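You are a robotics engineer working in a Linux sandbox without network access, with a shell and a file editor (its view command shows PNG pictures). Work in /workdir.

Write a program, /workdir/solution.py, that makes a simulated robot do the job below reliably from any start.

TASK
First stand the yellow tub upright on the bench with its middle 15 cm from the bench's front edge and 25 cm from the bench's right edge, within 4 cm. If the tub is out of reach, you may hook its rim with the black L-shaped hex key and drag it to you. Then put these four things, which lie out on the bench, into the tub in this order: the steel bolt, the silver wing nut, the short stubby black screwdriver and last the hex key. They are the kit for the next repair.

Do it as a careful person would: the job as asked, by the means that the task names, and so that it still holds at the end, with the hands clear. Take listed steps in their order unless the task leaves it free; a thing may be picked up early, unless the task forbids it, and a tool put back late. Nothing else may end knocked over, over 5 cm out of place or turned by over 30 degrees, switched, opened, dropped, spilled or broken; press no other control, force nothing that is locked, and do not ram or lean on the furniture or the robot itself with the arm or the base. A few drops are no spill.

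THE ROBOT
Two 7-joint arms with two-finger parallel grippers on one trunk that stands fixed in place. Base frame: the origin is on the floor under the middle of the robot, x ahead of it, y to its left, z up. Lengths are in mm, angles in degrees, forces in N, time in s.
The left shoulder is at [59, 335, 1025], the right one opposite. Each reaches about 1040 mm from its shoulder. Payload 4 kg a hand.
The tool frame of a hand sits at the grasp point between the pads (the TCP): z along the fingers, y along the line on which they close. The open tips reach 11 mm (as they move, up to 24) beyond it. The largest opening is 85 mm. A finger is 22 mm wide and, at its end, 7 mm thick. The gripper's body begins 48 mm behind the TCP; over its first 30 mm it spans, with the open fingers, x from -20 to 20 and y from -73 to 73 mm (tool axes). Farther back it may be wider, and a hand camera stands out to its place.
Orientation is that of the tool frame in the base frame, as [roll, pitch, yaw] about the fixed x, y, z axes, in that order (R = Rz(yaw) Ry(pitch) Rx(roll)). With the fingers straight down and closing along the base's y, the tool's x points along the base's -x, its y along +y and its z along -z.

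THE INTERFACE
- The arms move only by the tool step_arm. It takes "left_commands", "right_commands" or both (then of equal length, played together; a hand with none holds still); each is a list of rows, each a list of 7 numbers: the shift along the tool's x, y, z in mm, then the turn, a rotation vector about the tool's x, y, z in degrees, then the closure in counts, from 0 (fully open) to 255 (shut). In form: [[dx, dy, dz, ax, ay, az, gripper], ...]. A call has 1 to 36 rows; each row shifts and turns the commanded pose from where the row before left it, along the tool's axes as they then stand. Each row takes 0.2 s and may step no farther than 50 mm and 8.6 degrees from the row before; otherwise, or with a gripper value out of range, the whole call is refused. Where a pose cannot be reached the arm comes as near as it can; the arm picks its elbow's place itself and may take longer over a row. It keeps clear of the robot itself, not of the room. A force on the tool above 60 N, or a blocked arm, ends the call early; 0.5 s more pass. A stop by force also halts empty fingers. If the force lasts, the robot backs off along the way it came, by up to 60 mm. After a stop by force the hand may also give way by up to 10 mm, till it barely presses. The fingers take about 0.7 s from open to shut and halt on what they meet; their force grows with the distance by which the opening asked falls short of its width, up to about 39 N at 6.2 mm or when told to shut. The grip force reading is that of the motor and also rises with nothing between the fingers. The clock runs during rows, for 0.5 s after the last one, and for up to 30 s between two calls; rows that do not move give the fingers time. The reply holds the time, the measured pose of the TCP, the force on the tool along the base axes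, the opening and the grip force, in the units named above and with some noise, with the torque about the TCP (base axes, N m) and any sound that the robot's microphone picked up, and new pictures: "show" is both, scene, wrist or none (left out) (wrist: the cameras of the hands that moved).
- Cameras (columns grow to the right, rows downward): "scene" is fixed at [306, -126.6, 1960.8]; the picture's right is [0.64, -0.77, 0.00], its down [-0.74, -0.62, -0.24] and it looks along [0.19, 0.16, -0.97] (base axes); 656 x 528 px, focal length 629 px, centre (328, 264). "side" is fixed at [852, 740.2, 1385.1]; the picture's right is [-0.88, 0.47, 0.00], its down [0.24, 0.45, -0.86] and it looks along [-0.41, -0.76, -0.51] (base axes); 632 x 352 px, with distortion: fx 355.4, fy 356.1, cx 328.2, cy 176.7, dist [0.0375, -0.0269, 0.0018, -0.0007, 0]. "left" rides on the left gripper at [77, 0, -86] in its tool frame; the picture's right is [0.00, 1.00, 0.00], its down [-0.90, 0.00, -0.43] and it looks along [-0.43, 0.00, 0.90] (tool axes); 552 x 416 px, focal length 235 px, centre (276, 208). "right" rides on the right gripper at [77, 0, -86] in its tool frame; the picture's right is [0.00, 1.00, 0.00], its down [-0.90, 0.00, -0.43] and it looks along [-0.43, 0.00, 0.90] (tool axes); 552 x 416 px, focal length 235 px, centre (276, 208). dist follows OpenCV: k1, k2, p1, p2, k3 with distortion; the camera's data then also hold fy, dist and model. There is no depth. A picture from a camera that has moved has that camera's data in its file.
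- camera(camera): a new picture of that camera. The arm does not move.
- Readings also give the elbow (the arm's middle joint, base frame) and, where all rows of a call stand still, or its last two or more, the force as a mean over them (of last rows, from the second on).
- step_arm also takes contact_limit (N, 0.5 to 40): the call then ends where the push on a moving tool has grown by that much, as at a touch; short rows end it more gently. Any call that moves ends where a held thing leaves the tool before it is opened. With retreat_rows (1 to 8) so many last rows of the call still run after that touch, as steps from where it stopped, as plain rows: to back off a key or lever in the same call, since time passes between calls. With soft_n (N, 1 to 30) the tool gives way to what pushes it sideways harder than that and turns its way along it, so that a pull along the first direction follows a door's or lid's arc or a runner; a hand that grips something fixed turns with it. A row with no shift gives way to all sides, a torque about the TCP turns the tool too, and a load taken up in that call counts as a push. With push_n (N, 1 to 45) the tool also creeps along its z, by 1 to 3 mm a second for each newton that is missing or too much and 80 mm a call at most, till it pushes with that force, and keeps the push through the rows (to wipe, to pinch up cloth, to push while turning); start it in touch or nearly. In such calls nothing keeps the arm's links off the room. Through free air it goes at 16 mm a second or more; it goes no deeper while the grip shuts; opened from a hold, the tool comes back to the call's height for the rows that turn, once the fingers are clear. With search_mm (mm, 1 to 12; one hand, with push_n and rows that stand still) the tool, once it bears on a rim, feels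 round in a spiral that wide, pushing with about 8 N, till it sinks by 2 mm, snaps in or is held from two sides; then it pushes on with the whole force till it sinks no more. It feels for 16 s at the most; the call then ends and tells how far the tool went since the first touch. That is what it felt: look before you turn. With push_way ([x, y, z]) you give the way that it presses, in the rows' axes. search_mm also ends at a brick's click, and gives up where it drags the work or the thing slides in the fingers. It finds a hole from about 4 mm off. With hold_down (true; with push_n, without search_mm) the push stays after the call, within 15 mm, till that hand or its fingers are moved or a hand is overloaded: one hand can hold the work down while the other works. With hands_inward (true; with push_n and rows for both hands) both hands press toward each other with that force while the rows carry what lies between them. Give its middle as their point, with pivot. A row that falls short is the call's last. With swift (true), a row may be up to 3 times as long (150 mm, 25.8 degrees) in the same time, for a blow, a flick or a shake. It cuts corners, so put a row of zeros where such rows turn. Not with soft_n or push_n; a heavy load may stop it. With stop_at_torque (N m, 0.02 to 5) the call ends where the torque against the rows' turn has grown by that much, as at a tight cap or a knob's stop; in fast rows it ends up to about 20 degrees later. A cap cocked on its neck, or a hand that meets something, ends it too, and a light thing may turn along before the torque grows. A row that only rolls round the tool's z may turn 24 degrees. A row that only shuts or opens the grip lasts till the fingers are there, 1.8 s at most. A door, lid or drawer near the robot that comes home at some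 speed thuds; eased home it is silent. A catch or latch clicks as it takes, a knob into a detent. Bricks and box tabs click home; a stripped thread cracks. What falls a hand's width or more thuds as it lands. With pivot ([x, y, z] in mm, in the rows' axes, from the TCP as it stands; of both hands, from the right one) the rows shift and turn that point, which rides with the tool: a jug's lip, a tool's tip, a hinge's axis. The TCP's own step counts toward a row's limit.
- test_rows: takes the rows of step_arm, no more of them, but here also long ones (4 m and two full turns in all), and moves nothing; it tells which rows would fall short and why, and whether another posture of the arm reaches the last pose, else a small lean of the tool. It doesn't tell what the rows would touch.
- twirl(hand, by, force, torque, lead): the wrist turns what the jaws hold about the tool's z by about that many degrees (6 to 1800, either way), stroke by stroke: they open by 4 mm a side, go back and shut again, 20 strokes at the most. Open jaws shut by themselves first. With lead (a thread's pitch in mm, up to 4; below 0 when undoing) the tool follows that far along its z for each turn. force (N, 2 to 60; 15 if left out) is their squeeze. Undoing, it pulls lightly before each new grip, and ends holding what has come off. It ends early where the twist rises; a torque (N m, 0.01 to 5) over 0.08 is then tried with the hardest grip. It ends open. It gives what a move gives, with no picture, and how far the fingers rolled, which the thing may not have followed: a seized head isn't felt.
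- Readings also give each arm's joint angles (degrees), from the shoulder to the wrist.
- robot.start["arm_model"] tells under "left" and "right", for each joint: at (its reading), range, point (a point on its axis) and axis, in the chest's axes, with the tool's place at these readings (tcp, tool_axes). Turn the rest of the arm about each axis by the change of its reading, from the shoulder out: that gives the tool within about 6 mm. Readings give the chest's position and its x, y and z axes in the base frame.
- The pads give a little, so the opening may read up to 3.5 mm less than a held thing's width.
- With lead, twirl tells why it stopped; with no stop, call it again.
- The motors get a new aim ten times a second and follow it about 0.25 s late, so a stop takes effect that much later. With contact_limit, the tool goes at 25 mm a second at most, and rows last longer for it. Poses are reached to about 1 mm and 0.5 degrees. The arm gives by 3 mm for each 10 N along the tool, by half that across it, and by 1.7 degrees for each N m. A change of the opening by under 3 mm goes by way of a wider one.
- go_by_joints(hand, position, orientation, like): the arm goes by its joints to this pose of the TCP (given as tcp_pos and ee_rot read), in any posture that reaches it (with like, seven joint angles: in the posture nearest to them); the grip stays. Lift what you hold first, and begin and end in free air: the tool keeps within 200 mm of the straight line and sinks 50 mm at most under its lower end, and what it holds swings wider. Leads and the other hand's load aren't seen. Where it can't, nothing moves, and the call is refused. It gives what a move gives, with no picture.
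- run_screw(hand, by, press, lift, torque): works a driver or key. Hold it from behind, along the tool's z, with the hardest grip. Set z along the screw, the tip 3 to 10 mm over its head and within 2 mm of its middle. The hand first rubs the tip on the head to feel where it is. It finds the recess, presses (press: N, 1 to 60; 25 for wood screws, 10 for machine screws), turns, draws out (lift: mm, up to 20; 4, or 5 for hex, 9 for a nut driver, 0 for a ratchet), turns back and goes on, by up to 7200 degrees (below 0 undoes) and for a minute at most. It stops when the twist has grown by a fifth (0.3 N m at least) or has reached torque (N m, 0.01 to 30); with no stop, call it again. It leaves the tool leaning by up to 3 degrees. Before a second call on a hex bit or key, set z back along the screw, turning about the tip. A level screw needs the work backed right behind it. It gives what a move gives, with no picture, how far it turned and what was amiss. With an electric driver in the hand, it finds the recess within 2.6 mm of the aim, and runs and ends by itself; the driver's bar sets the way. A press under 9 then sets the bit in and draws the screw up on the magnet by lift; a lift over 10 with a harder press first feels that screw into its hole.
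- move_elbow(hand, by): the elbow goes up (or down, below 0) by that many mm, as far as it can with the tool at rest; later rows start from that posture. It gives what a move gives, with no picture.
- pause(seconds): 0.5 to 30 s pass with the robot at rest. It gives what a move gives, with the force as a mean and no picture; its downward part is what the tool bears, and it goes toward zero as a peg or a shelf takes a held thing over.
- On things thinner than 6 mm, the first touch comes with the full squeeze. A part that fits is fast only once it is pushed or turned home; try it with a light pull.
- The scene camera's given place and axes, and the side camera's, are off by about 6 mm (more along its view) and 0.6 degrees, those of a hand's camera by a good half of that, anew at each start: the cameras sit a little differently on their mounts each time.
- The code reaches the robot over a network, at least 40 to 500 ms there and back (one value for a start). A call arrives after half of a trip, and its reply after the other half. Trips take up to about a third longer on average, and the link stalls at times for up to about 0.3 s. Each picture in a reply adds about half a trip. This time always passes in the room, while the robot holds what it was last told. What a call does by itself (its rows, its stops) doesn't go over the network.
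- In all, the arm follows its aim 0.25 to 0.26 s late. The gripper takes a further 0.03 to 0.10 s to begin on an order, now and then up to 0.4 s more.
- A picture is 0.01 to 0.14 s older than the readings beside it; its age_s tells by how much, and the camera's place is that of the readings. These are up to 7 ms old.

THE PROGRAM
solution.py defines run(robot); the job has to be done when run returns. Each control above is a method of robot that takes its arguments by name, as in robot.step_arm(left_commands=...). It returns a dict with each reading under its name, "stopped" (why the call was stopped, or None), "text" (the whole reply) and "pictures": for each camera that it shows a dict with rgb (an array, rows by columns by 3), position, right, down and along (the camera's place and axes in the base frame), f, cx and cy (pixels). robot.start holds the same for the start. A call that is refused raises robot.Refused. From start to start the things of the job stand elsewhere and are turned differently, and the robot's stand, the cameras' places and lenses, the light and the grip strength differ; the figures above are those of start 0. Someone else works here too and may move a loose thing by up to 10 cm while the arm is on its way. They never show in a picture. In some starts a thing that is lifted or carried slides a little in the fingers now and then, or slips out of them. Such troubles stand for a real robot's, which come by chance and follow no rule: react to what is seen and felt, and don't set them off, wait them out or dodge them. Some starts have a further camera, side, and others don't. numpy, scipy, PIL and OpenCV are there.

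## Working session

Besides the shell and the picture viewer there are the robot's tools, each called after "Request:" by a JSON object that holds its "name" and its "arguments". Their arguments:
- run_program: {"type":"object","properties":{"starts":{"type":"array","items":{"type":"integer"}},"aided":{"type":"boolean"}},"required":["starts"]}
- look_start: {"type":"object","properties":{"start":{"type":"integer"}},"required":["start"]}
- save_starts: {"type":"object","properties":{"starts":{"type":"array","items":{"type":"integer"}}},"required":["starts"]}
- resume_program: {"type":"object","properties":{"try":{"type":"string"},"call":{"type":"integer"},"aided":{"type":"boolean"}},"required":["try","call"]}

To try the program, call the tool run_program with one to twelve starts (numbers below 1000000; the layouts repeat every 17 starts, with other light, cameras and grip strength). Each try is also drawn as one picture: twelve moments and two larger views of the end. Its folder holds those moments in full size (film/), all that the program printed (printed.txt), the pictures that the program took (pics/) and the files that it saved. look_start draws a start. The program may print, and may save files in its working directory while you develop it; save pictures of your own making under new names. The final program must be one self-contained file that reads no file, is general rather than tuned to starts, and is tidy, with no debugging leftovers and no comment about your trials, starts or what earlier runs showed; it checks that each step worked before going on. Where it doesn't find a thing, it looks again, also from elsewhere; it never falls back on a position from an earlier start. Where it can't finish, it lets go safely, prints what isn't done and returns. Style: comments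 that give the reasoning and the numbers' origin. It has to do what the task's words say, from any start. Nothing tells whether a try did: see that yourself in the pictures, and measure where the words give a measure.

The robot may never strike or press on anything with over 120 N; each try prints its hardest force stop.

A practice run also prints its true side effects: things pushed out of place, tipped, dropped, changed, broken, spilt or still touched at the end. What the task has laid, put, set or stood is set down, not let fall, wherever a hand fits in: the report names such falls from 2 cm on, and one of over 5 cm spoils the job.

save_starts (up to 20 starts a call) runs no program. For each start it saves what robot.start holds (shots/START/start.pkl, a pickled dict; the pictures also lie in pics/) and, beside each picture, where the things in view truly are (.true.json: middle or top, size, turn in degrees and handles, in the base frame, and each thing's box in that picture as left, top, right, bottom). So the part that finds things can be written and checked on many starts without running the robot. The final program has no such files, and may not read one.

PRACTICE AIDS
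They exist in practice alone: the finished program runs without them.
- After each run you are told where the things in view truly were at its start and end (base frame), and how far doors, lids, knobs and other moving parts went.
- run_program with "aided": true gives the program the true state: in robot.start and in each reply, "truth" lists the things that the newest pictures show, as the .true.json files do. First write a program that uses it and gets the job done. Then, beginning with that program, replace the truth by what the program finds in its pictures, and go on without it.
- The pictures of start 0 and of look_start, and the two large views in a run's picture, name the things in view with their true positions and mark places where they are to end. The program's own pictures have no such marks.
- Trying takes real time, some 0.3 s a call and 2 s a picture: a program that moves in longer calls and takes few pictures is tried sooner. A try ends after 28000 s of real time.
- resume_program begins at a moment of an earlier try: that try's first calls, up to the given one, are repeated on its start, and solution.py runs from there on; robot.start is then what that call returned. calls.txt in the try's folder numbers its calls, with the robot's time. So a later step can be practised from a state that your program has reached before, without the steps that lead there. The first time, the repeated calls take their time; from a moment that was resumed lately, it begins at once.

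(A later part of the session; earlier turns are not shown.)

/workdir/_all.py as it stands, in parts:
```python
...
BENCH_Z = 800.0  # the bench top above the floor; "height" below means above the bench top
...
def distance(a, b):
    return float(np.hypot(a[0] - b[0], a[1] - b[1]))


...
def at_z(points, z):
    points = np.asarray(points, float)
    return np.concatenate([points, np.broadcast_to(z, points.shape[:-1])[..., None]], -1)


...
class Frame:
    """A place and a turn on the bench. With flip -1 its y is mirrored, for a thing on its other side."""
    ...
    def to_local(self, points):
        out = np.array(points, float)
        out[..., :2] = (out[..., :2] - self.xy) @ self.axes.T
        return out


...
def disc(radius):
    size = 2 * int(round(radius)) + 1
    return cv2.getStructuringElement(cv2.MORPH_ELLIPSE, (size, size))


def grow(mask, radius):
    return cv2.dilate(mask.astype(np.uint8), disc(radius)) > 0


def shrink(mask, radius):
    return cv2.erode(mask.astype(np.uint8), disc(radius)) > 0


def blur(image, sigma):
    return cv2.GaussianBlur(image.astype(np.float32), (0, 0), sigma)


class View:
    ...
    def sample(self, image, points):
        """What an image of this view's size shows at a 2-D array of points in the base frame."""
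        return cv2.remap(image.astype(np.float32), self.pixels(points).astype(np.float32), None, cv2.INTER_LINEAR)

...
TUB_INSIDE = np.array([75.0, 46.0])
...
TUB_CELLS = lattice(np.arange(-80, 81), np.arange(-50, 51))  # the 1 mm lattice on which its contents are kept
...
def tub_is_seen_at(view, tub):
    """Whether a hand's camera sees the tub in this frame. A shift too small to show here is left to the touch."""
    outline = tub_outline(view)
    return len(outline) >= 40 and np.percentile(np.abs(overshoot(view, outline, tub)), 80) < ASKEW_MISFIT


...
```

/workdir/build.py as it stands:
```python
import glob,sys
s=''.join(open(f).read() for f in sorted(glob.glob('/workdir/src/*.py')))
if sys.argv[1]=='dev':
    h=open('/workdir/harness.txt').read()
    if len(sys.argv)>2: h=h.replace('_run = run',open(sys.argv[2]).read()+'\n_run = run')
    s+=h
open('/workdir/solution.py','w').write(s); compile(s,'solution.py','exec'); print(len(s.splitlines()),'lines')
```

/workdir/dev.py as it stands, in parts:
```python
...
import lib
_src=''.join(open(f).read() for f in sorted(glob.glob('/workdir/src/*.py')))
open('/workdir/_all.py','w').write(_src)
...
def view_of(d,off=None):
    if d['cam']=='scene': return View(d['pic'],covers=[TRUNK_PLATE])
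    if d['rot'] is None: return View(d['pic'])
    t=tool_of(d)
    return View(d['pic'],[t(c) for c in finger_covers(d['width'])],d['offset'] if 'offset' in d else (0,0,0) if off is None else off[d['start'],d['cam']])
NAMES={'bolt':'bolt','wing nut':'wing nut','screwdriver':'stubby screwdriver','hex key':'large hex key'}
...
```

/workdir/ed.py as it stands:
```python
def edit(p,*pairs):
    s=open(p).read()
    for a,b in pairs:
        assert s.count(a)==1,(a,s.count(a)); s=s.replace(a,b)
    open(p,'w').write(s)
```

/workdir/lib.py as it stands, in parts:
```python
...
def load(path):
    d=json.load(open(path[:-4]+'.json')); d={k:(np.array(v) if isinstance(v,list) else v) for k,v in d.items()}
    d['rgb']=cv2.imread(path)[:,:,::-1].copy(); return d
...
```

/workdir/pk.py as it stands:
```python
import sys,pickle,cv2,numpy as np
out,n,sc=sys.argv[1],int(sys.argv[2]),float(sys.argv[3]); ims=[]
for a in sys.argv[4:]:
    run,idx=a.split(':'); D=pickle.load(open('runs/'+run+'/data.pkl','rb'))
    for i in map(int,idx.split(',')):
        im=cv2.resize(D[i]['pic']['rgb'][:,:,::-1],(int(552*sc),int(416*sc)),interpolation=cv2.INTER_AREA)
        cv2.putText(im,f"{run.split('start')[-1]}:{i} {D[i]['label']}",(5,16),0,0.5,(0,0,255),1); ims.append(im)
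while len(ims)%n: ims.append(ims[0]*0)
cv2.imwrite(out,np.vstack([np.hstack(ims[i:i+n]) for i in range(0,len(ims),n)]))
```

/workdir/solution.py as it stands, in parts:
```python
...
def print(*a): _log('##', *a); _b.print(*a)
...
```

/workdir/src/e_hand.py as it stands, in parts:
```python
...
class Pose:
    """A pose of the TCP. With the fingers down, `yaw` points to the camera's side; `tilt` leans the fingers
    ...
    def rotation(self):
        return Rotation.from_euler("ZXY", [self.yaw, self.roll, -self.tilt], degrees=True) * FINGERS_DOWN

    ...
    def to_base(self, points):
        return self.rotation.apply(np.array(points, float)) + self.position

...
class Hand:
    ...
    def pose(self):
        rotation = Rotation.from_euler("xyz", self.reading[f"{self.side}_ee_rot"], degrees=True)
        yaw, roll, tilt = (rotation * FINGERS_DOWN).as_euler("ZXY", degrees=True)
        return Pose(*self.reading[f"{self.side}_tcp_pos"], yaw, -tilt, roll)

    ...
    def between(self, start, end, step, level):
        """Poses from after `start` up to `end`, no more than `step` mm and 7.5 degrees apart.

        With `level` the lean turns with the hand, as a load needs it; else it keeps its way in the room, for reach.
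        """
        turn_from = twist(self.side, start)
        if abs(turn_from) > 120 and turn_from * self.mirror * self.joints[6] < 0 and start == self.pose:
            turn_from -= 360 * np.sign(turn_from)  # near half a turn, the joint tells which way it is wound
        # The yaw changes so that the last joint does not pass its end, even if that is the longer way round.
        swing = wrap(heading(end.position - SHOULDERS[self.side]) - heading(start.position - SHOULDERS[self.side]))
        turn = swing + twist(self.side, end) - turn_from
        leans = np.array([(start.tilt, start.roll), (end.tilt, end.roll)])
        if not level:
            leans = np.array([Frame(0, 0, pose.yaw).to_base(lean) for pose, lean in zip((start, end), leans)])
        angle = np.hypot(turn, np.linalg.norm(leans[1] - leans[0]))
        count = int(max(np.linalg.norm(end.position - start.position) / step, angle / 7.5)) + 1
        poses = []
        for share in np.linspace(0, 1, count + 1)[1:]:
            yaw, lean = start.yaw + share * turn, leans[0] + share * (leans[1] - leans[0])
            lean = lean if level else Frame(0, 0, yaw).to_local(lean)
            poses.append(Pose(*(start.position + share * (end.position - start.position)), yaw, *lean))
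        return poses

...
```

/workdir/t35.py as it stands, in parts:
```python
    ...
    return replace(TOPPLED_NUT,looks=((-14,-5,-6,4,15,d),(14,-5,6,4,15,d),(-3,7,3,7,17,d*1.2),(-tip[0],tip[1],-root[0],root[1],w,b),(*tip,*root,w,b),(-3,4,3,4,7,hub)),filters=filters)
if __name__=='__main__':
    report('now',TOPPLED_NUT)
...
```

```bash
cd /workdir; cat > t40.py <<'E'
from dev import *
import types
rng=np.random.default_rng(0)
h=types.SimpleNamespace(side='right',mirror=1,joints=[0]*7,pose=None)
W={}; steps=0
for _ in range(2500):
    def P():
        return Pose(rng.uniform(200,900),rng.uniform(-600,300),rng.uniform(820,1100),rng.uniform(-180,180),rng.choice([0,12,-12,25,-25,38,-38,44,50,-50,52]),rng.choice([0,0,12,-12]))
    a,b=P(),P()
    if rng.random()<.5: b=replace(b,x=a.x+20,y=a.y,z=a.z)
    lv=rng.random()<.3
    ps=[a]+Hand.between(h,a,b,40,lv)
    m=max(np.degrees((p.rotation.inv()*q.rotation).magnitude()) for p,q in zip(ps,ps[1:]))
    k=(lv,int(max(abs(a.tilt),abs(b.tilt)))); W[k]=max(W.get(k,0),m); steps+=len(ps)
print({k:round(float(v),1) for k,v in sorted(W.items())},steps)
E
python3 t40.py
python3 - <<'E'
import sys; sys.path.insert(0,'/workdir')
from ed import edit
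edit('/workdir/src/e_hand.py',
('''        if not level:
            leans = np.array([Frame(0, 0, pose.yaw).to_base(lean) for pose, lean in zip((start, end), leans)])
        angle = np.hypot(turn, np.linalg.norm(leans[1] - leans[0]))
''','''        if not level:
            leans = np.array([Frame(0, 0, pose.yaw).to_base(lean) for pose, lean in zip((start, end), leans)])
        # The farther the hand leans, the more the three angles can add up to.
        angle = np.hypot(turn, distance(*leans)) * (1 + np.radians(np.linalg.norm(leans, axis=1).max()) ** 2)
'''))
E
python3 t40.py
```

```text
{(False, 0): 7.6, (False, 12): 7.9, (False, 25): 8.8, (False, 38): 9.7, (False, 44): 10.1, (False, 50): 10.9, (False, 52): 11.0, (True, 0): 7.3, (True, 12): 7.6, (True, 25): 8.0, (True, 38): 8.2, (True, 44): 8.0, (True, 50): 8.2, (True, 52): 8.2} 51409
{(False, 0): 7.4, (False, 12): 7.6, (False, 25): 7.1, (False, 38): 6.7, (False, 44): 6.3, (False, 50): 6.2, (False, 52): 6.0, (True, 0): 7.3, (True, 12): 7.4, (True, 25): 6.7, (True, 38): 5.5, (True, 44): 5.1, (True, 50): 4.7, (True, 52): 4.4} 78459
```

```bash
cd /workdir; python3 - <<'E'
from ed import edit
edit('/workdir/src/e_hand.py',(".max()) ** 2)\n",".max()) ** 2 / 2)\n"))
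E
python3 t40.py; python3 build.py dev
```

```text
{(False, 0): 7.4, (False, 12): 7.6, (False, 25): 8.0, (False, 38): 8.0, (False, 44): 7.8, (False, 50): 7.9, (False, 52): 7.9, (True, 0): 7.3, (True, 12): 7.4, (True, 25): 7.4, (True, 38): 6.5, (True, 44): 6.3, (True, 50): 5.9, (True, 52): 5.7} 64792
1573 lines
```

Request:
{"name": "run_program", "arguments": {"starts": [81,82,83,85,86,87], "aided": true}}

```text
start 81: the program ran to its end; ended at 338 s after 139 calls; force stops 0; side effects: none; picture: runs/026_start81/film.png
truly, at the start (base frame, mm): parts tub middle [864.0, -243.0, 835.0], turned 66.0 degrees; work bench top [800.0, 550.0, 800.0], turned -90.0 degrees; bolt middle [616.0, 259.0, 809.0], turned -77.0 degrees; wing nut middle [695.0, 168.0, 810.0], turned 101.0 degrees; stubby screwdriver middle [461.0, -234.0, 816.0], turned -139.0 degrees; large hex key middle [519.0, 312.0, 804.0], turned 164.0 degrees
truly, at the end (base frame, mm): parts tub middle [570.0, -56.0, 835.0], turned 81.0 degrees; work bench top [800.0, 550.0, 800.0], turned -90.0 degrees; bolt middle [623.0, -59.0, 813.0], turned -101.0 degrees; wing nut middle [598.0, -67.0, 815.0], turned 97.0 degrees; stubby screwdriver middle [557.0, -47.0, 821.0], turned -30.0 degrees; large hex key middle [560.0, -62.0, 808.0], turned 3.0 degrees
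truly, parts that move: fan rotor turns from 0 (shut) to 360 (open) degrees: -0 at the start, -0 to -0 on the way, -0 at the end; fan lock ring turns from 0 (shut) to 360 (open) degrees: 360 at the start, 360 to 360 on the way, 360 at the end; bottom right small parts cabinet drawer slides from 0 (shut) to 125 (open) mm: 0 at the start, 0 to 0 on the way, 0 at the end; third right small parts cabinet drawer slides from 0 (shut) to 125 (open) mm: 0 at the start, 0 to 0 on the way, 0 at the end; bottom third small parts cabinet drawer slides from 0 (shut) to 125 (open) mm: 0 at the start, 0 to 0 on the way, 0 at the end; heater lock ring turns from 0 (shut) to 360 (open) degrees: 0 at the start, 0 to 0 on the way, 0 at the end; sensor housing slides from 0 (shut) to 0 (open) mm: 0 at the start, 0 to 0 on the way, 0 at the end; unit button slides from 0 (shut) to 2 (open) mm: -0 at the start, -0 to -0 on the way, -0 at the end
The bolt is in the tub.
The wing nut is in the tub.
The screwdriver is in the tub.
The hex key is in the tub.
The tub stands at its place with the kit in it.

start 82: the program ran to its end; ended at 702 s after 296 calls; force stops 0; side effects: none; picture: runs/026_start82/film.png
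truly, at the start (base frame, mm): parts tub middle [780.0, -176.0, 835.0], turned 54.0 degrees; bolt middle [660.0, -34.0, 809.0], turned 33.0 degrees; wing nut middle [569.0, 250.0, 810.0], turned 42.0 degrees; stubby screwdriver middle [504.0, -194.0, 816.0], turned -51.0 degrees; large hex key middle [501.0, 363.0, 804.0], turned -124.0 degrees; fan plug middle [666.0, 314.0, 807.0], turned 11.0 degrees; fan lock ring middle [665.0, 325.0, 808.0], turned to 360.0 degrees (shut 0.0, open 360.0); fan lead middle [782.0, 118.0, 802.0]
truly, at the end (base frame, mm): parts tub middle [511.0, 0.0, 835.0], turned 159.0 degrees; work bench top [750.0, 600.0, 800.0], turned -90.0 degrees; bolt middle [530.0, 46.0, 813.0], turned -12.0 degrees; wing nut middle [516.0, 19.0, 814.0], turned -21.0 degrees; stubby screwdriver middle [504.0, -194.0, 816.0], turned -51.0 degrees; large hex key middle [501.0, 363.0, 804.0], turned -124.0 degrees; down arrow button middle [713.0, 625.0, 855.0], slid to -0.0 (shut 0.0, open 1.0); heater lead middle [695.0, 672.0, 805.0]
truly, parts that move: fan lock ring turns from 0 (shut) to 360 (open) degrees: 360 at the start, 360 to 360 on the way, 360 at the end; fan rotor turns from 0 (shut) to 360 (open) degrees: -0 at the start, -0 to -0 on the way, -0 at the end; bottom third small parts cabinet drawer slides from 0 (shut) to 125 (open) mm: 0 at the start, 0 to 0 on the way, 0 at the end; bottom right small parts cabinet drawer slides from 0 (shut) to 125 (open) mm: 0 at the start, 0 to 0 on the way, 0 at the end; third third small parts cabinet drawer slides from 0 (shut) to 125 (open) mm: 0 at the start, 0 to 0 on the way, 0 at the end; third right small parts cabinet drawer slides from 0 (shut) to 125 (open) mm: 0 at the start,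 0 to 0 on the way, 0 at the end; bottom second small parts cabinet drawer slides from 0 (shut) to 125 (open) mm: 0 at the start, 0 to 0 on the way, 0 at the end; sensor housing slides from 0 (shut) to 0 (open) mm: 0 at the start, 0 to 0 on the way, 0 at the end
The bolt is in the tub.
Looking again, because the fingers halted at 2.3 mm instead of 13 mm.
Not done, because the wing nut is nowhere to be seen: packing the wing nut, packing the screwdriver, packing the hex key.

start 83: the program ran to its end; ended at 351 s after 135 calls; force stops 0; side effects: none; picture: runs/026_start83/film.png
truly, at the start (base frame, mm): parts tub middle [768.0, -230.0, 835.0], turned -90.0 degrees; work bench top [750.0, 500.0, 800.0], turned -90.0 degrees; bolt middle [408.0, -67.0, 809.0], turned 91.0 degrees; wing nut middle [581.0, 174.0, 810.0], turned -150.0 degrees; stubby screwdriver middle [471.0, -292.0, 816.0], turned -62.0 degrees; large hex key middle [441.0, 203.0, 804.0], turned -140.0 degrees
truly, at the end (base frame, mm): parts tub middle [530.0, -102.0, 835.0], turned -10.0 degrees; work bench top [750.0, 500.0, 800.0], turned -90.0 degrees; bolt middle [513.0, -156.0, 813.0], turned -14.0 degrees; wing nut middle [522.0, -128.0, 814.0], turned 158.0 degrees; stubby screwdriver middle [526.0, -83.0, 820.0], turned -76.0 degrees; large hex key middle [558.0, -111.0, 813.0], turned -125.0 degrees; notebook middle [510.0, 900.0, 806.0], turned 0.0 degrees
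truly, parts that move: fan rotor turns from 0 (shut) to 360 (open) degrees: -0 at the start, -0 to -0 on the way, -0 at the end; bottom right small parts cabinet drawer slides from 0 (shut) to 125 (open) mm: 0 at the start, 0 to 0 on the way, 0 at the end; third right small parts cabinet drawer slides from 0 (shut) to 125 (open) mm: 0 at the start, 0 to 0 on the way, 0 at the end; bottom third small parts cabinet drawer slides from 0 (shut) to 125 (open) mm: 0 at the start, 0 to 0 on the way, 0 at the end; third third small parts cabinet drawer slides from 0 (shut) to 125 (open) mm: 0 at the start, 0 to 0 on the way, 0 at the end; fan lock ring turns from 0 (shut) to 360 (open) degrees: 360 at the start, 360 to 360 on the way, 360 at the end; heater lock ring turns from 0 (shut) to 360 (open) degrees: 0 at the start, 0 to 0 on the way, 0 at the end; unit button slides from 0 (shut) to 2 (open) mm: -0 at the start, -0 to -0 on the way, -0 at the end
The bolt is in the tub.
The wing nut is in the tub.
The screwdriver is in the tub.
The hex key is in the tub.
The tub stands at its place with the kit in it.

start 85: the program ran to its end; ended at 329 s after 136 calls; force stops 0; side effects: none; picture: runs/026_start85/film.png
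truly, at the start (base frame, mm): parts tub middle [706.0, -206.0, 835.0], turned -101.0 degrees; work bench top [700.0, 550.0, 800.0], turned -90.0 degrees; bolt middle [344.0, 210.0, 809.0], turned -111.0 degrees; wing nut middle [595.0, 372.0, 810.0], turned 156.0 degrees; stubby screwdriver middle [344.0, -206.0, 816.0], turned 133.0 degrees; large hex key middle [479.0, 158.0, 804.0], turned -4.0 degrees; fan plug middle [616.0, 264.0, 807.0], turned 11.0 degrees; fan lock ring middle [615.0, 275.0, 808.0], turned to 360.0 degrees (shut 0.0, open 360.0)
truly, at the end (base frame, mm): parts tub middle [442.0, -48.0, 835.0], turned -90.0 degrees; work bench top [700.0, 550.0, 800.0], turned -90.0 degrees; bolt middle [385.0, -44.0, 813.0], turned -102.0 degrees; wing nut middle [413.0, -47.0, 814.0], turned 93.0 degrees; stubby screwdriver middle [459.0, -40.0, 822.0], turned -165.0 degrees; large hex key middle [434.0, -40.0, 821.0], turned -35.0 degrees; heater lead middle [645.0, 622.0, 805.0]; thermostat middle [670.0, 550.0, 828.0], turned -90.0 degrees; heater plug middle [664.0, 487.0, 832.0], turned 104.0 degrees
truly, parts that move: fan lock ring turns from 0 (shut) to 360 (open) degrees: 360 at the start, 360 to 360 on the way, 360 at the end; heater lock ring turns from 0 (shut) to 360 (open) degrees: 0 at the start, 0 to 0 on the way, 0 at the end; fan rotor turns from 0 (shut) to 360 (open) degrees: -0 at the start, -0 to -0 on the way, -0 at the end; bottom right small parts cabinet drawer slides from 0 (shut) to 125 (open) mm: 0 at the start, 0 to 0 on the way, 0 at the end; third right small parts cabinet drawer slides from 0 (shut) to 125 (open) mm: 0 at the start, 0 to 0 on the way, 0 at the end; bottom third small parts cabinet drawer slides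 from 0 (shut) to 125 (open) mm: 0 at the start, 0 to 0 on the way, 0 at the end; sensor housing slides from 0 (shut) to 0 (open) mm: 0 at the start, 0 to 0 on the way, 0 at the end; unit button slides from 0 (shut) to 2 (open) mm: -0 at the start, -0 to -0 on the way, -0 at the end
The bolt is in the tub.
The wing nut is in the tub.
The screwdriver is in the tub.
The hex key is in the tub.
The tub stands at its place with the kit in it.

start 86: the program ran to its end; ended at 404 s after 157 calls; force stops 0; side effects: none; picture: runs/026_start86/film.png
truly, at the start (base frame, mm): parts tub middle [758.0, -255.0, 835.0], turned 86.0 degrees; bolt middle [483.0, 80.0, 809.0], turned -100.0 degrees; wing nut middle [543.0, 227.0, 810.0], turned -64.0 degrees; stubby screwdriver middle [426.0, -202.0, 816.0], turned 103.0 degrees; large hex key middle [418.0, 348.0, 804.0], turned -60.0 degrees; fan plug middle [616.0, 264.0, 807.0], turned 11.0 degrees; fan lock ring middle [615.0, 275.0, 808.0], turned to 360.0 degrees (shut 0.0, open 360.0)
truly, at the end (base frame, mm): parts tub middle [454.0, -55.0, 835.0], turned 80.0 degrees; bolt middle [505.0, -64.0, 813.0], turned -100.0 degrees; wing nut middle [477.0, -70.0, 814.0], turned -93.0 degrees; stubby screwdriver middle [433.0, -56.0, 818.0], turned 22.0 degrees; large hex key middle [459.0, -30.0, 817.0], turned -33.0 degrees; heater lead middle [645.0, 622.0, 805.0]; thermostat middle [670.0, 550.0, 828.0], turned -90.0 degrees; heater plug middle [664.0, 487.0, 832.0], turned 104.0 degrees; notebook middle [460.0, 950.0, 806.0], turned 0.0 degrees
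truly, parts that move: fan lock ring turns from 0 (shut) to 360 (open) degrees: 360 at the start, 360 to 360 on the way, 360 at the end; heater lock ring turns from 0 (shut) to 360 (open) degrees: 0 at the start, 0 to 0 on the way, 0 at the end; fan rotor turns from 0 (shut) to 360 (open) degrees: -0 at the start, -0 to -0 on the way, -0 at the end; bottom right small parts cabinet drawer slides from 0 (shut) to 125 (open) mm: 0 at the start, 0 to 0 on the way, 0 at the end; third right small parts cabinet drawer slides from 0 (shut) to 125 (open) mm: 0 at the start, 0 to 0 on the way, 0 at the end; bottom third small parts cabinet drawer slides from 0 (shut) to 125 (open) mm: 0 at the start, 0 to 0 on the way, 0 at the end; third third small parts cabinet drawer slides from 0 (shut) to 125 (open) mm: 0 at the start, 0 to 0 on the way, 0 at the end; sensor housing slides from 0 (shut) to 0 (open) mm: 0 at the start, 0 to 0 on the way, 0 at the end
The bolt is in the tub.
The wing nut is in the tub.
Looking again, because the screwdriver is no longer where it was.
The screwdriver is in the tub.
The hex key is in the tub.
The tub stands at its place with the kit in it.

start 87: the program ran to its end; ended at 343 s after 145 calls; force stops 0; side effects: none; picture: runs/026_start87/film.png
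truly, at the start (base frame, mm): parts tub middle [746.0, -235.0, 835.0], turned -91.0 degrees; bolt middle [574.0, 198.0, 809.0], turned -86.0 degrees; wing nut middle [386.0, 238.0, 810.0], turned 133.0 degrees; stubby screwdriver middle [458.0, -216.0, 816.0], turned -34.0 degrees; large hex key middle [454.0, 154.0, 804.0], turned 28.0 degrees; fan plug middle [616.0, 264.0, 807.0], turned 11.0 degrees; fan lock ring middle [615.0, 275.0, 808.0], turned to 360.0 degrees (shut 0.0, open 360.0); fan lead middle [732.0, 68.0, 802.0]
truly, at the end (base frame, mm): parts tub middle [455.0, -54.0, 835.0], turned -90.0 degrees; bolt middle [398.0, -51.0, 813.0], turned -77.0 degrees; wing nut middle [427.0, -41.0, 814.0], turned 95.0 degrees; stubby screwdriver middle [472.0, -49.0, 820.0], turned -149.0 degrees; large hex key middle [448.0, -39.0, 812.0], turned -43.0 degrees; heater lead middle [645.0, 622.0, 805.0]; thermostat middle [670.0, 550.0, 828.0], turned -90.0 degrees; heater lock ring middle [664.0, 498.0, 832.0], turned to 0.0 degrees (shut 0.0, open 360.0); heater plug middle [664.0, 487.0, 832.0], turned 104.0 degrees
truly, parts that move: fan lock ring turns from 0 (shut) to 360 (open) degrees: 360 at the start, 360 to 360 on the way, 360 at the end; heater lock ring turns from 0 (shut) to 360 (open) degrees: 0 at the start, 0 to 0 on the way, 0 at the end; fan rotor turns from 0 (shut) to 360 (open) degrees: -0 at the start, -0 to -0 on the way, -0 at the end; bottom right small parts cabinet drawer slides from 0 (shut) to 125 (open) mm: 0 at the start, 0 to 0 on the way, 0 at the end; third right small parts cabinet drawer slides from 0 (shut) to 125 (open) mm: 0 at the start, 0 to 0 on the way, 0 at the end; bottom third small parts cabinet drawer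 slides from 0 (shut) to 125 (open) mm: 0 at the start, 0 to 0 on the way, 0 at the end; third third small parts cabinet drawer slides from 0 (shut) to 125 (open) mm: 0 at the start, 0 to 0 on the way, 0 at the end; sensor housing slides from 0 (shut) to 0 (open) mm: 0 at the start, 0 to 0 on the way, 0 at the end
The bolt is in the tub.
The wing nut is in the tub.
The screwdriver is in the tub.
The hex key is in the tub.
The tub stands at its place with the kit in it.
```

```bash
cd /workdir; grep -v -E "sight" runs/026_start82/log.txt | sed -n '/The bolt is in/,$p' | grep -v -E "^ *[0-9.]+ (examine|look_into|set_down)|carry|seen_at|has_left|fit_tub|=> None *$|JOINTS" | cut -c1-150 | head -40; grep -B6 "The bolt is in" runs/026_start82/log.txt | cut -c1-120; python3 - <<'E'
import pickle,os
D=pickle.load(open('/workdir/runs/026_start82/data.pkl','rb'))
I=[i for i,d in enumerate(D) if 'look_into' in d['label']]; print(I)
os.system('cd /workdir; python3 pk.py v/a.png 2 1.3 026_start82:'+','.join(map(str,I[-4:])))
E
```

```text
 179.5 ## The bolt is in the tub.
 179.5 fetch wing nut
 183.4       pic 24 right
 183.4   examine  => [0.79 F(569,248,42)] ERR wing nut [-0.95 -1.25] 0 tilt 0
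 183.4   plan_fetch wing nut F(569,248,42) => Plan(16.5 left P(569,248,825.5|42,0,0) open 32.5 w 12.5 -> P(516,20,829.0|-21,0,0)) 
 206.1   lower left P(569,248,850.5|42,0,0) => -0.30 P(571,248,850.2|42,-0,-0) w 32.0 F [0.5, -0.5, 0.3]
 206.1       pic 25 left
 208.4   lower left P(569,248,824.5|42,0,0) => 0.10 P(570,249,824.6|42,-0,-0) w 32.0 F [-0.1, 0.0, 0.1]
 208.4       pic 26 scene
 210.2   grip left Load(12.5) => None P(569,249,824.3|42,-0,-0) w 12.4 F [-0.2, 0.2, 0.3]
 212.1       TRUTH wing nut [571, 249, 833] 42.0 tilt 0 [823.0, 843.0]
 216.1       TRUTH wing nut [516, 22, 863] -20.0 tilt 0 [853.0, 873.0]
 217.3       TRUTH wing nut [516, 19, 862] -21.0 tilt 0 [852.0, 872.0]
 217.3       pic 27 left
 220.4       TRUTH wing nut [517, 19, 814] -21.0 tilt 0 [804.0, 823.0]
 220.4       REPLY ['touch']
 220.4   lower left P(516,20,826.0|-21,0,0) => 2.4 P(516,20,828.4|-21,-0,0) w 12.4 F [0.1, 0.3, 0.5]
 224.3   set_down  => None P(516,19,936.0|-21,0,0) w 21.9 F [0.7, 0.7, 0.4]
 229.0       pic 28 left
 229.0   look_into_tub  => 1.03 F(510,-1,69) area 884 ERR 1.9 -0 at [151 250]
 229.0 fetch wing nut
 231.9       pic 29 left
 231.9   examine  => [0.23t F(623,7,46)] ERR wing nut [104 27.2] 68 tilt 0
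 239.8       pic 30 left
 246.5       pic 31 left
 253.7       pic 32 left
 253.7   examine  => [0.51t F(734,369,168)] ERR wing nut [78 405] 9 tilt 0
 259.8       pic 33 left
 259.8   examine  => [0.51t F(734,369,166)] ERR wing nut [78 405] 8 tilt 0
 269.6       pic 34 left
 269.6   examine  => [0.42t F(468,-170,86)] ERR wing nut [22.4 -194] -74 tilt 0
 279.5       pic 35 left
 285.2       pic 36 left
 285.2   examine  => [0.46 F(691,556,15)] ERR wing nut [-29.1 564] 36 tilt 0
 293.6       pic 37 left
 293.6   examine  => [0.33t F(755,40,24)] ERR wing nut [215 105] 45 tilt 0
 302.2       pic 38 left
 302.2 note_leads wing nut [[. [516 18.6]]]
 302.2       leads wing nut []
 310.6       pic 39 left
 174.1   set_down  => None P(531,47,933.8|-11,0,0) w 19.2 F [0.1, 0.4, -0.3]
 174.1   fetch  => None 
 174.1 look_into_tub 
 179.5       pic 23 right
 179.5   fit_tub  => [F(511,-2,-111) 0.79] 
 179.5   look_into_tub  => 0.79 F(511,-2,69) area 1979 ERR 1.8 0 at [152 250]
 179.5 ## The bolt is in the tub.
[14, 18, 23, 28, 64]
```

View /workdir/v/a.png

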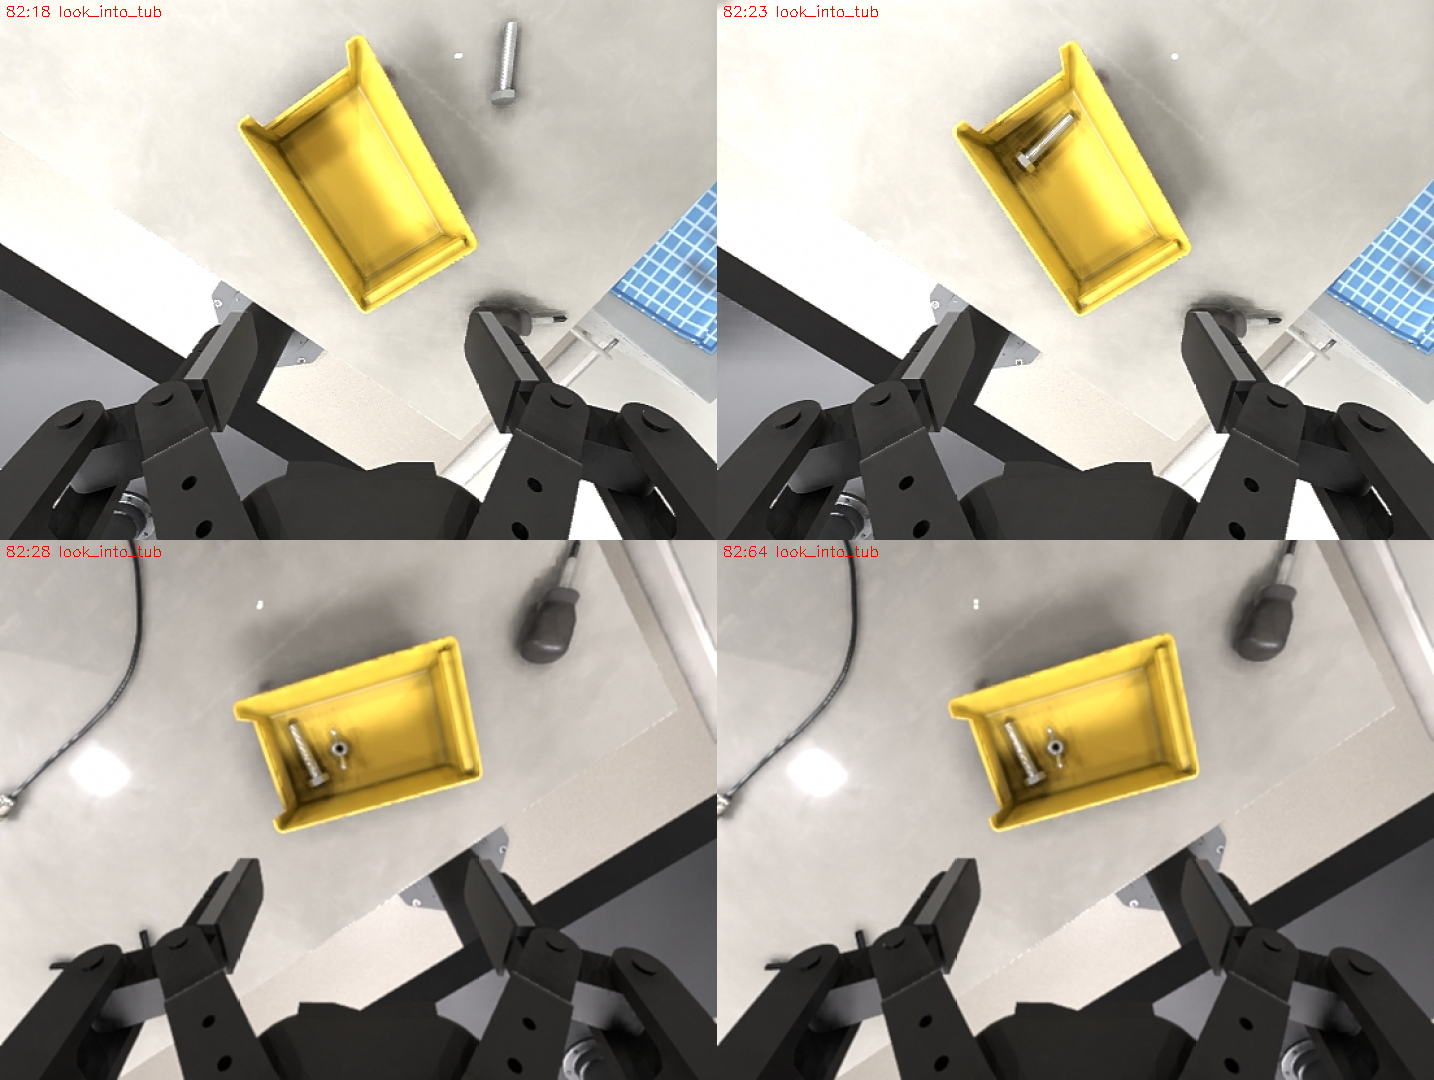

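```bash
cd /workdir; cat > t41.py <<'E'
from dev import *
out=[]
for r in sorted(glob.glob('runs/01[1-9]_*')+glob.glob('runs/02*')):
    try: D=pickle.load(open(r+'/data.pkl','rb'))
    except Exception: continue
    last=None
    for i,d in enumerate(D):
        if 'look_into' not in d['label'] or 'offset' not in d or d['cam']=='scene': continue
        t=d['truth'].get('parts tub')
        if not t or t['tilt']>2: continue
        v=view_of(d); T=Frame(*t['centre'][:2],t['yaw']-90)
        if not tub_is_seen_at(v,T) or distance(v.eye,T.xy)>45: continue
        ins={n:(T.to_local(d['truth'][n]['centre'][:2]),d['truth'][n]['yaw']-T.yaw) for n in NAMES.values() if n in d['truth'] and (np.abs(T.to_local(d['truth'][n]['centre'][:2]))<TUB_INSIDE).all() and d['truth'][n]['centre'][2]<860}
        key=(d['cam'],tuple(ins))
        if key==last: continue
        last=key
        out.append(dict(run=r[5:],i=i,cam=d['cam'],ins=ins,rgb=v.sample(v.rgb,at_z(T.to_base(TUB_CELLS),BENCH_Z+12)).astype(np.float32)))
pickle.dump(out,open('tubs.pkl','wb')); print(len(out))
E
python3 t41.py
cat > t42.py <<'E'
from dev import *
C=pickle.load(open('tubs.pkl','rb')); floor=(np.abs(TUB_CELLS)<TUB_INSIDE-1).all(-1)
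def old(rgb):
    red,_,blue=np.moveaxis(blur(rgb,0.7),2,0); bl=(blue+1)/(red+1)
    return (bl>np.percentile(bl[floor],35)+0.2),(red<0.17*np.percentile(red[floor],65))
def fin(m): return grow(shrink(m&floor,1),1)
def sheet(S,f):
    ims=[]
    for c in S:
        a,b=f(c['rgb']); im=c['rgb'].clip(0,255).astype(np.uint8)[:,:,::-1].copy(); m=np.zeros_like(im); m[fin(a|b)]=(0,0,255); m[fin(a)]=255
        im=np.vstack([im,m]); cv2.putText(im,f"{c['run'][-2:]}:{c['i']} {fin(a|b).sum()}",(2,112),0,0.4,(0,255,0),1); ims.append(im)
    while len(ims)%8: ims.append(ims[0]*0)
    cv2.imwrite('v/a.png',np.vstack([np.hstack(ims[i:i+8]) for i in range(0,len(ims),8)]))
def stats(f):
    G={}
    for c in C: a,b=f(c['rgb']); c['a']=fin(a|b).sum(); G.setdefault(tuple(n[:5] for n in c['ins']),[]).append(c)
    S=[]
    for k,g in G.items():
        g.sort(key=lambda c:c['a']); print(k,len(g),[int(c['a']) for c in g[:4]],int(g[len(g)//2]['a']),[int(c['a']) for c in g[-5:]])
        if len(g)>25: S+=g[:3]+g[-5:]
    return S
if __name__=='__main__': sheet(stats(old),old)
E
python3 t42.py
```

```text
346
() 124 [0, 0, 0, 0] 0 [18, 23, 31, 48, 92]
('bolt',) 54 [493, 500, 500, 505] 570 [625, 653, 696, 738, 1966]
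('bolt', 'wing ') 58 [210, 698, 703, 752] 851 [927, 937, 1041, 1088, 1105]
('bolt', 'wing ', 'stubb') 45 [1803, 2205, 2256, 2270] 2413 [2529, 2535, 2608, 2611, 2714]
('bolt', 'wing ', 'stubb', 'large') 35 [2661, 2734, 2773, 2779] 3073 [3251, 3373, 3413, 3442, 3487]
('bolt', 'stubb') 1 [1585] 1585 [1585]
('bolt', 'stubb', 'large') 1 [2742] 2742 [2742]
('wing ',) 28 [208, 220, 229, 237] 293 [337, 348, 392, 407, 454]
```

View /workdir/v/a.png

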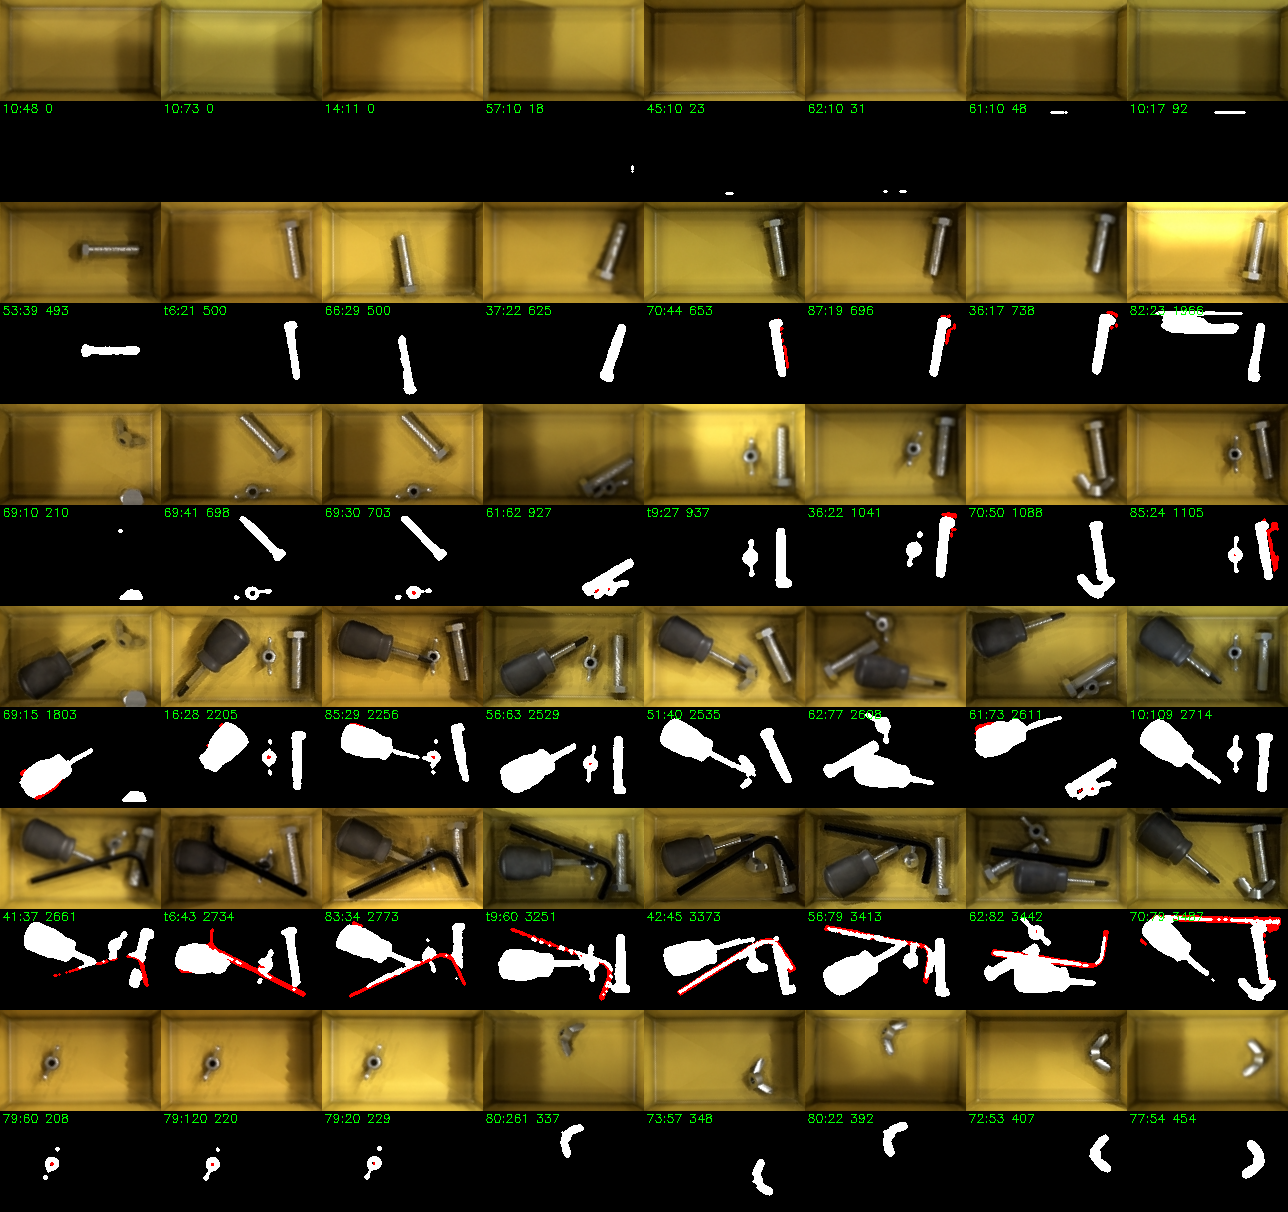

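```bash
cd /workdir; cat > t43.py <<'E'
from t42 import *
def new(rgb):
    red,_,blue=np.moveaxis(blur(rgb,0.7),2,0); bl=(blue+1)/(red+1)
    grey=bl>np.where(red>235,0.8,np.percentile(bl[floor],35)+0.2)
    th=cv2.morphologyEx(np.log(red+8),cv2.MORPH_BLACKHAT,disc(R))
    up=cv2.morphologyEx(bl,cv2.MORPH_TOPHAT,disc(R))
    return grey,(red<0.17*np.percentile(red[floor],65))|((th>A)&(up>B))
for R,A,B in ((8,0.2,0.05),(8,0.3,0.04),(8,.15,.07)):
    print(R,A,B); S=stats(new)
R,A,B=8,0.2,0.05
sheet(stats(new)+[c for c in C if c['run'][-2:]=='82'],new)
E
python3 t43.py | head -27
```

```text
8 0.2 0.05
() 124 [0, 0, 0, 0] 5 [80, 80, 82, 96, 135]
('bolt',) 54 [626, 633, 636, 657] 743 [1075, 1092, 1122, 1217, 1256]
('bolt', 'wing ') 58 [319, 934, 935, 946] 1120 [1371, 1443, 1465, 1534, 1582]
('bolt', 'wing ', 'stubb') 45 [1920, 2517, 2547, 2609] 2806 [2929, 3055, 3147, 3153, 3182]
('bolt', 'wing ', 'stubb', 'large') 35 [3069, 3239, 3334, 3341] 3654 [3953, 3995, 4011, 4021, 4276]
('bolt', 'stubb') 1 [1804] 1804 [1804]
('bolt', 'stubb', 'large') 1 [3286] 3286 [3286]
('wing ',) 28 [270, 276, 285, 295] 356 [408, 450, 474, 505, 644]
8 0.3 0.04
() 124 [0, 0, 0, 0] 0 [23, 29, 31, 48, 92]
('bolt',) 54 [585, 593, 595, 601] 687 [1053, 1054, 1084, 1095, 1155]
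('bolt', 'wing ') 58 [243, 865, 871, 881] 1045 [1301, 1400, 1465, 1513, 1544]
('bolt', 'wing ', 'stubb') 45 [1866, 2432, 2455, 2504] 2736 [2900, 2966, 3095, 3098, 3155]
('bolt', 'wing ', 'stubb', 'large') 35 [2990, 3152, 3230, 3254] 3564 [3869, 3888, 3901, 3949, 4176]
('bolt', 'stubb') 1 [1697] 1697 [1697]
('bolt', 'stubb', 'large') 1 [3157] 3157 [3157]
('wing ',) 28 [250, 254, 262, 262] 310 [384, 429, 461, 482, 613]
8 0.15 0.07
() 124 [0, 0, 0, 0] 5 [51, 55, 63, 98, 168]
('bolt',) 54 [620, 622, 623, 641] 743 [1013, 1025, 1036, 1120, 1179]
('bolt', 'wing ') 58 [314, 893, 922, 930] 1089 [1306, 1320, 1424, 1456, 1486]
('bolt', 'wing ', 'stubb') 45 [1929, 2513, 2547, 2577] 2745 [2912, 2961, 2989, 3057, 3086]
('bolt', 'wing ', 'stubb', 'large') 35 [3045, 3246, 3253, 3264] 3580 [3844, 3855, 3927, 3973, 4178]
('bolt', 'stubb') 1 [1748] 1748 [1748]
('bolt', 'stubb', 'large') 1 [3182] 3182 [3182]
('wing ',) 28 [291, 295, 297, 309] 373 [428, 437, 480, 506, 577]
```

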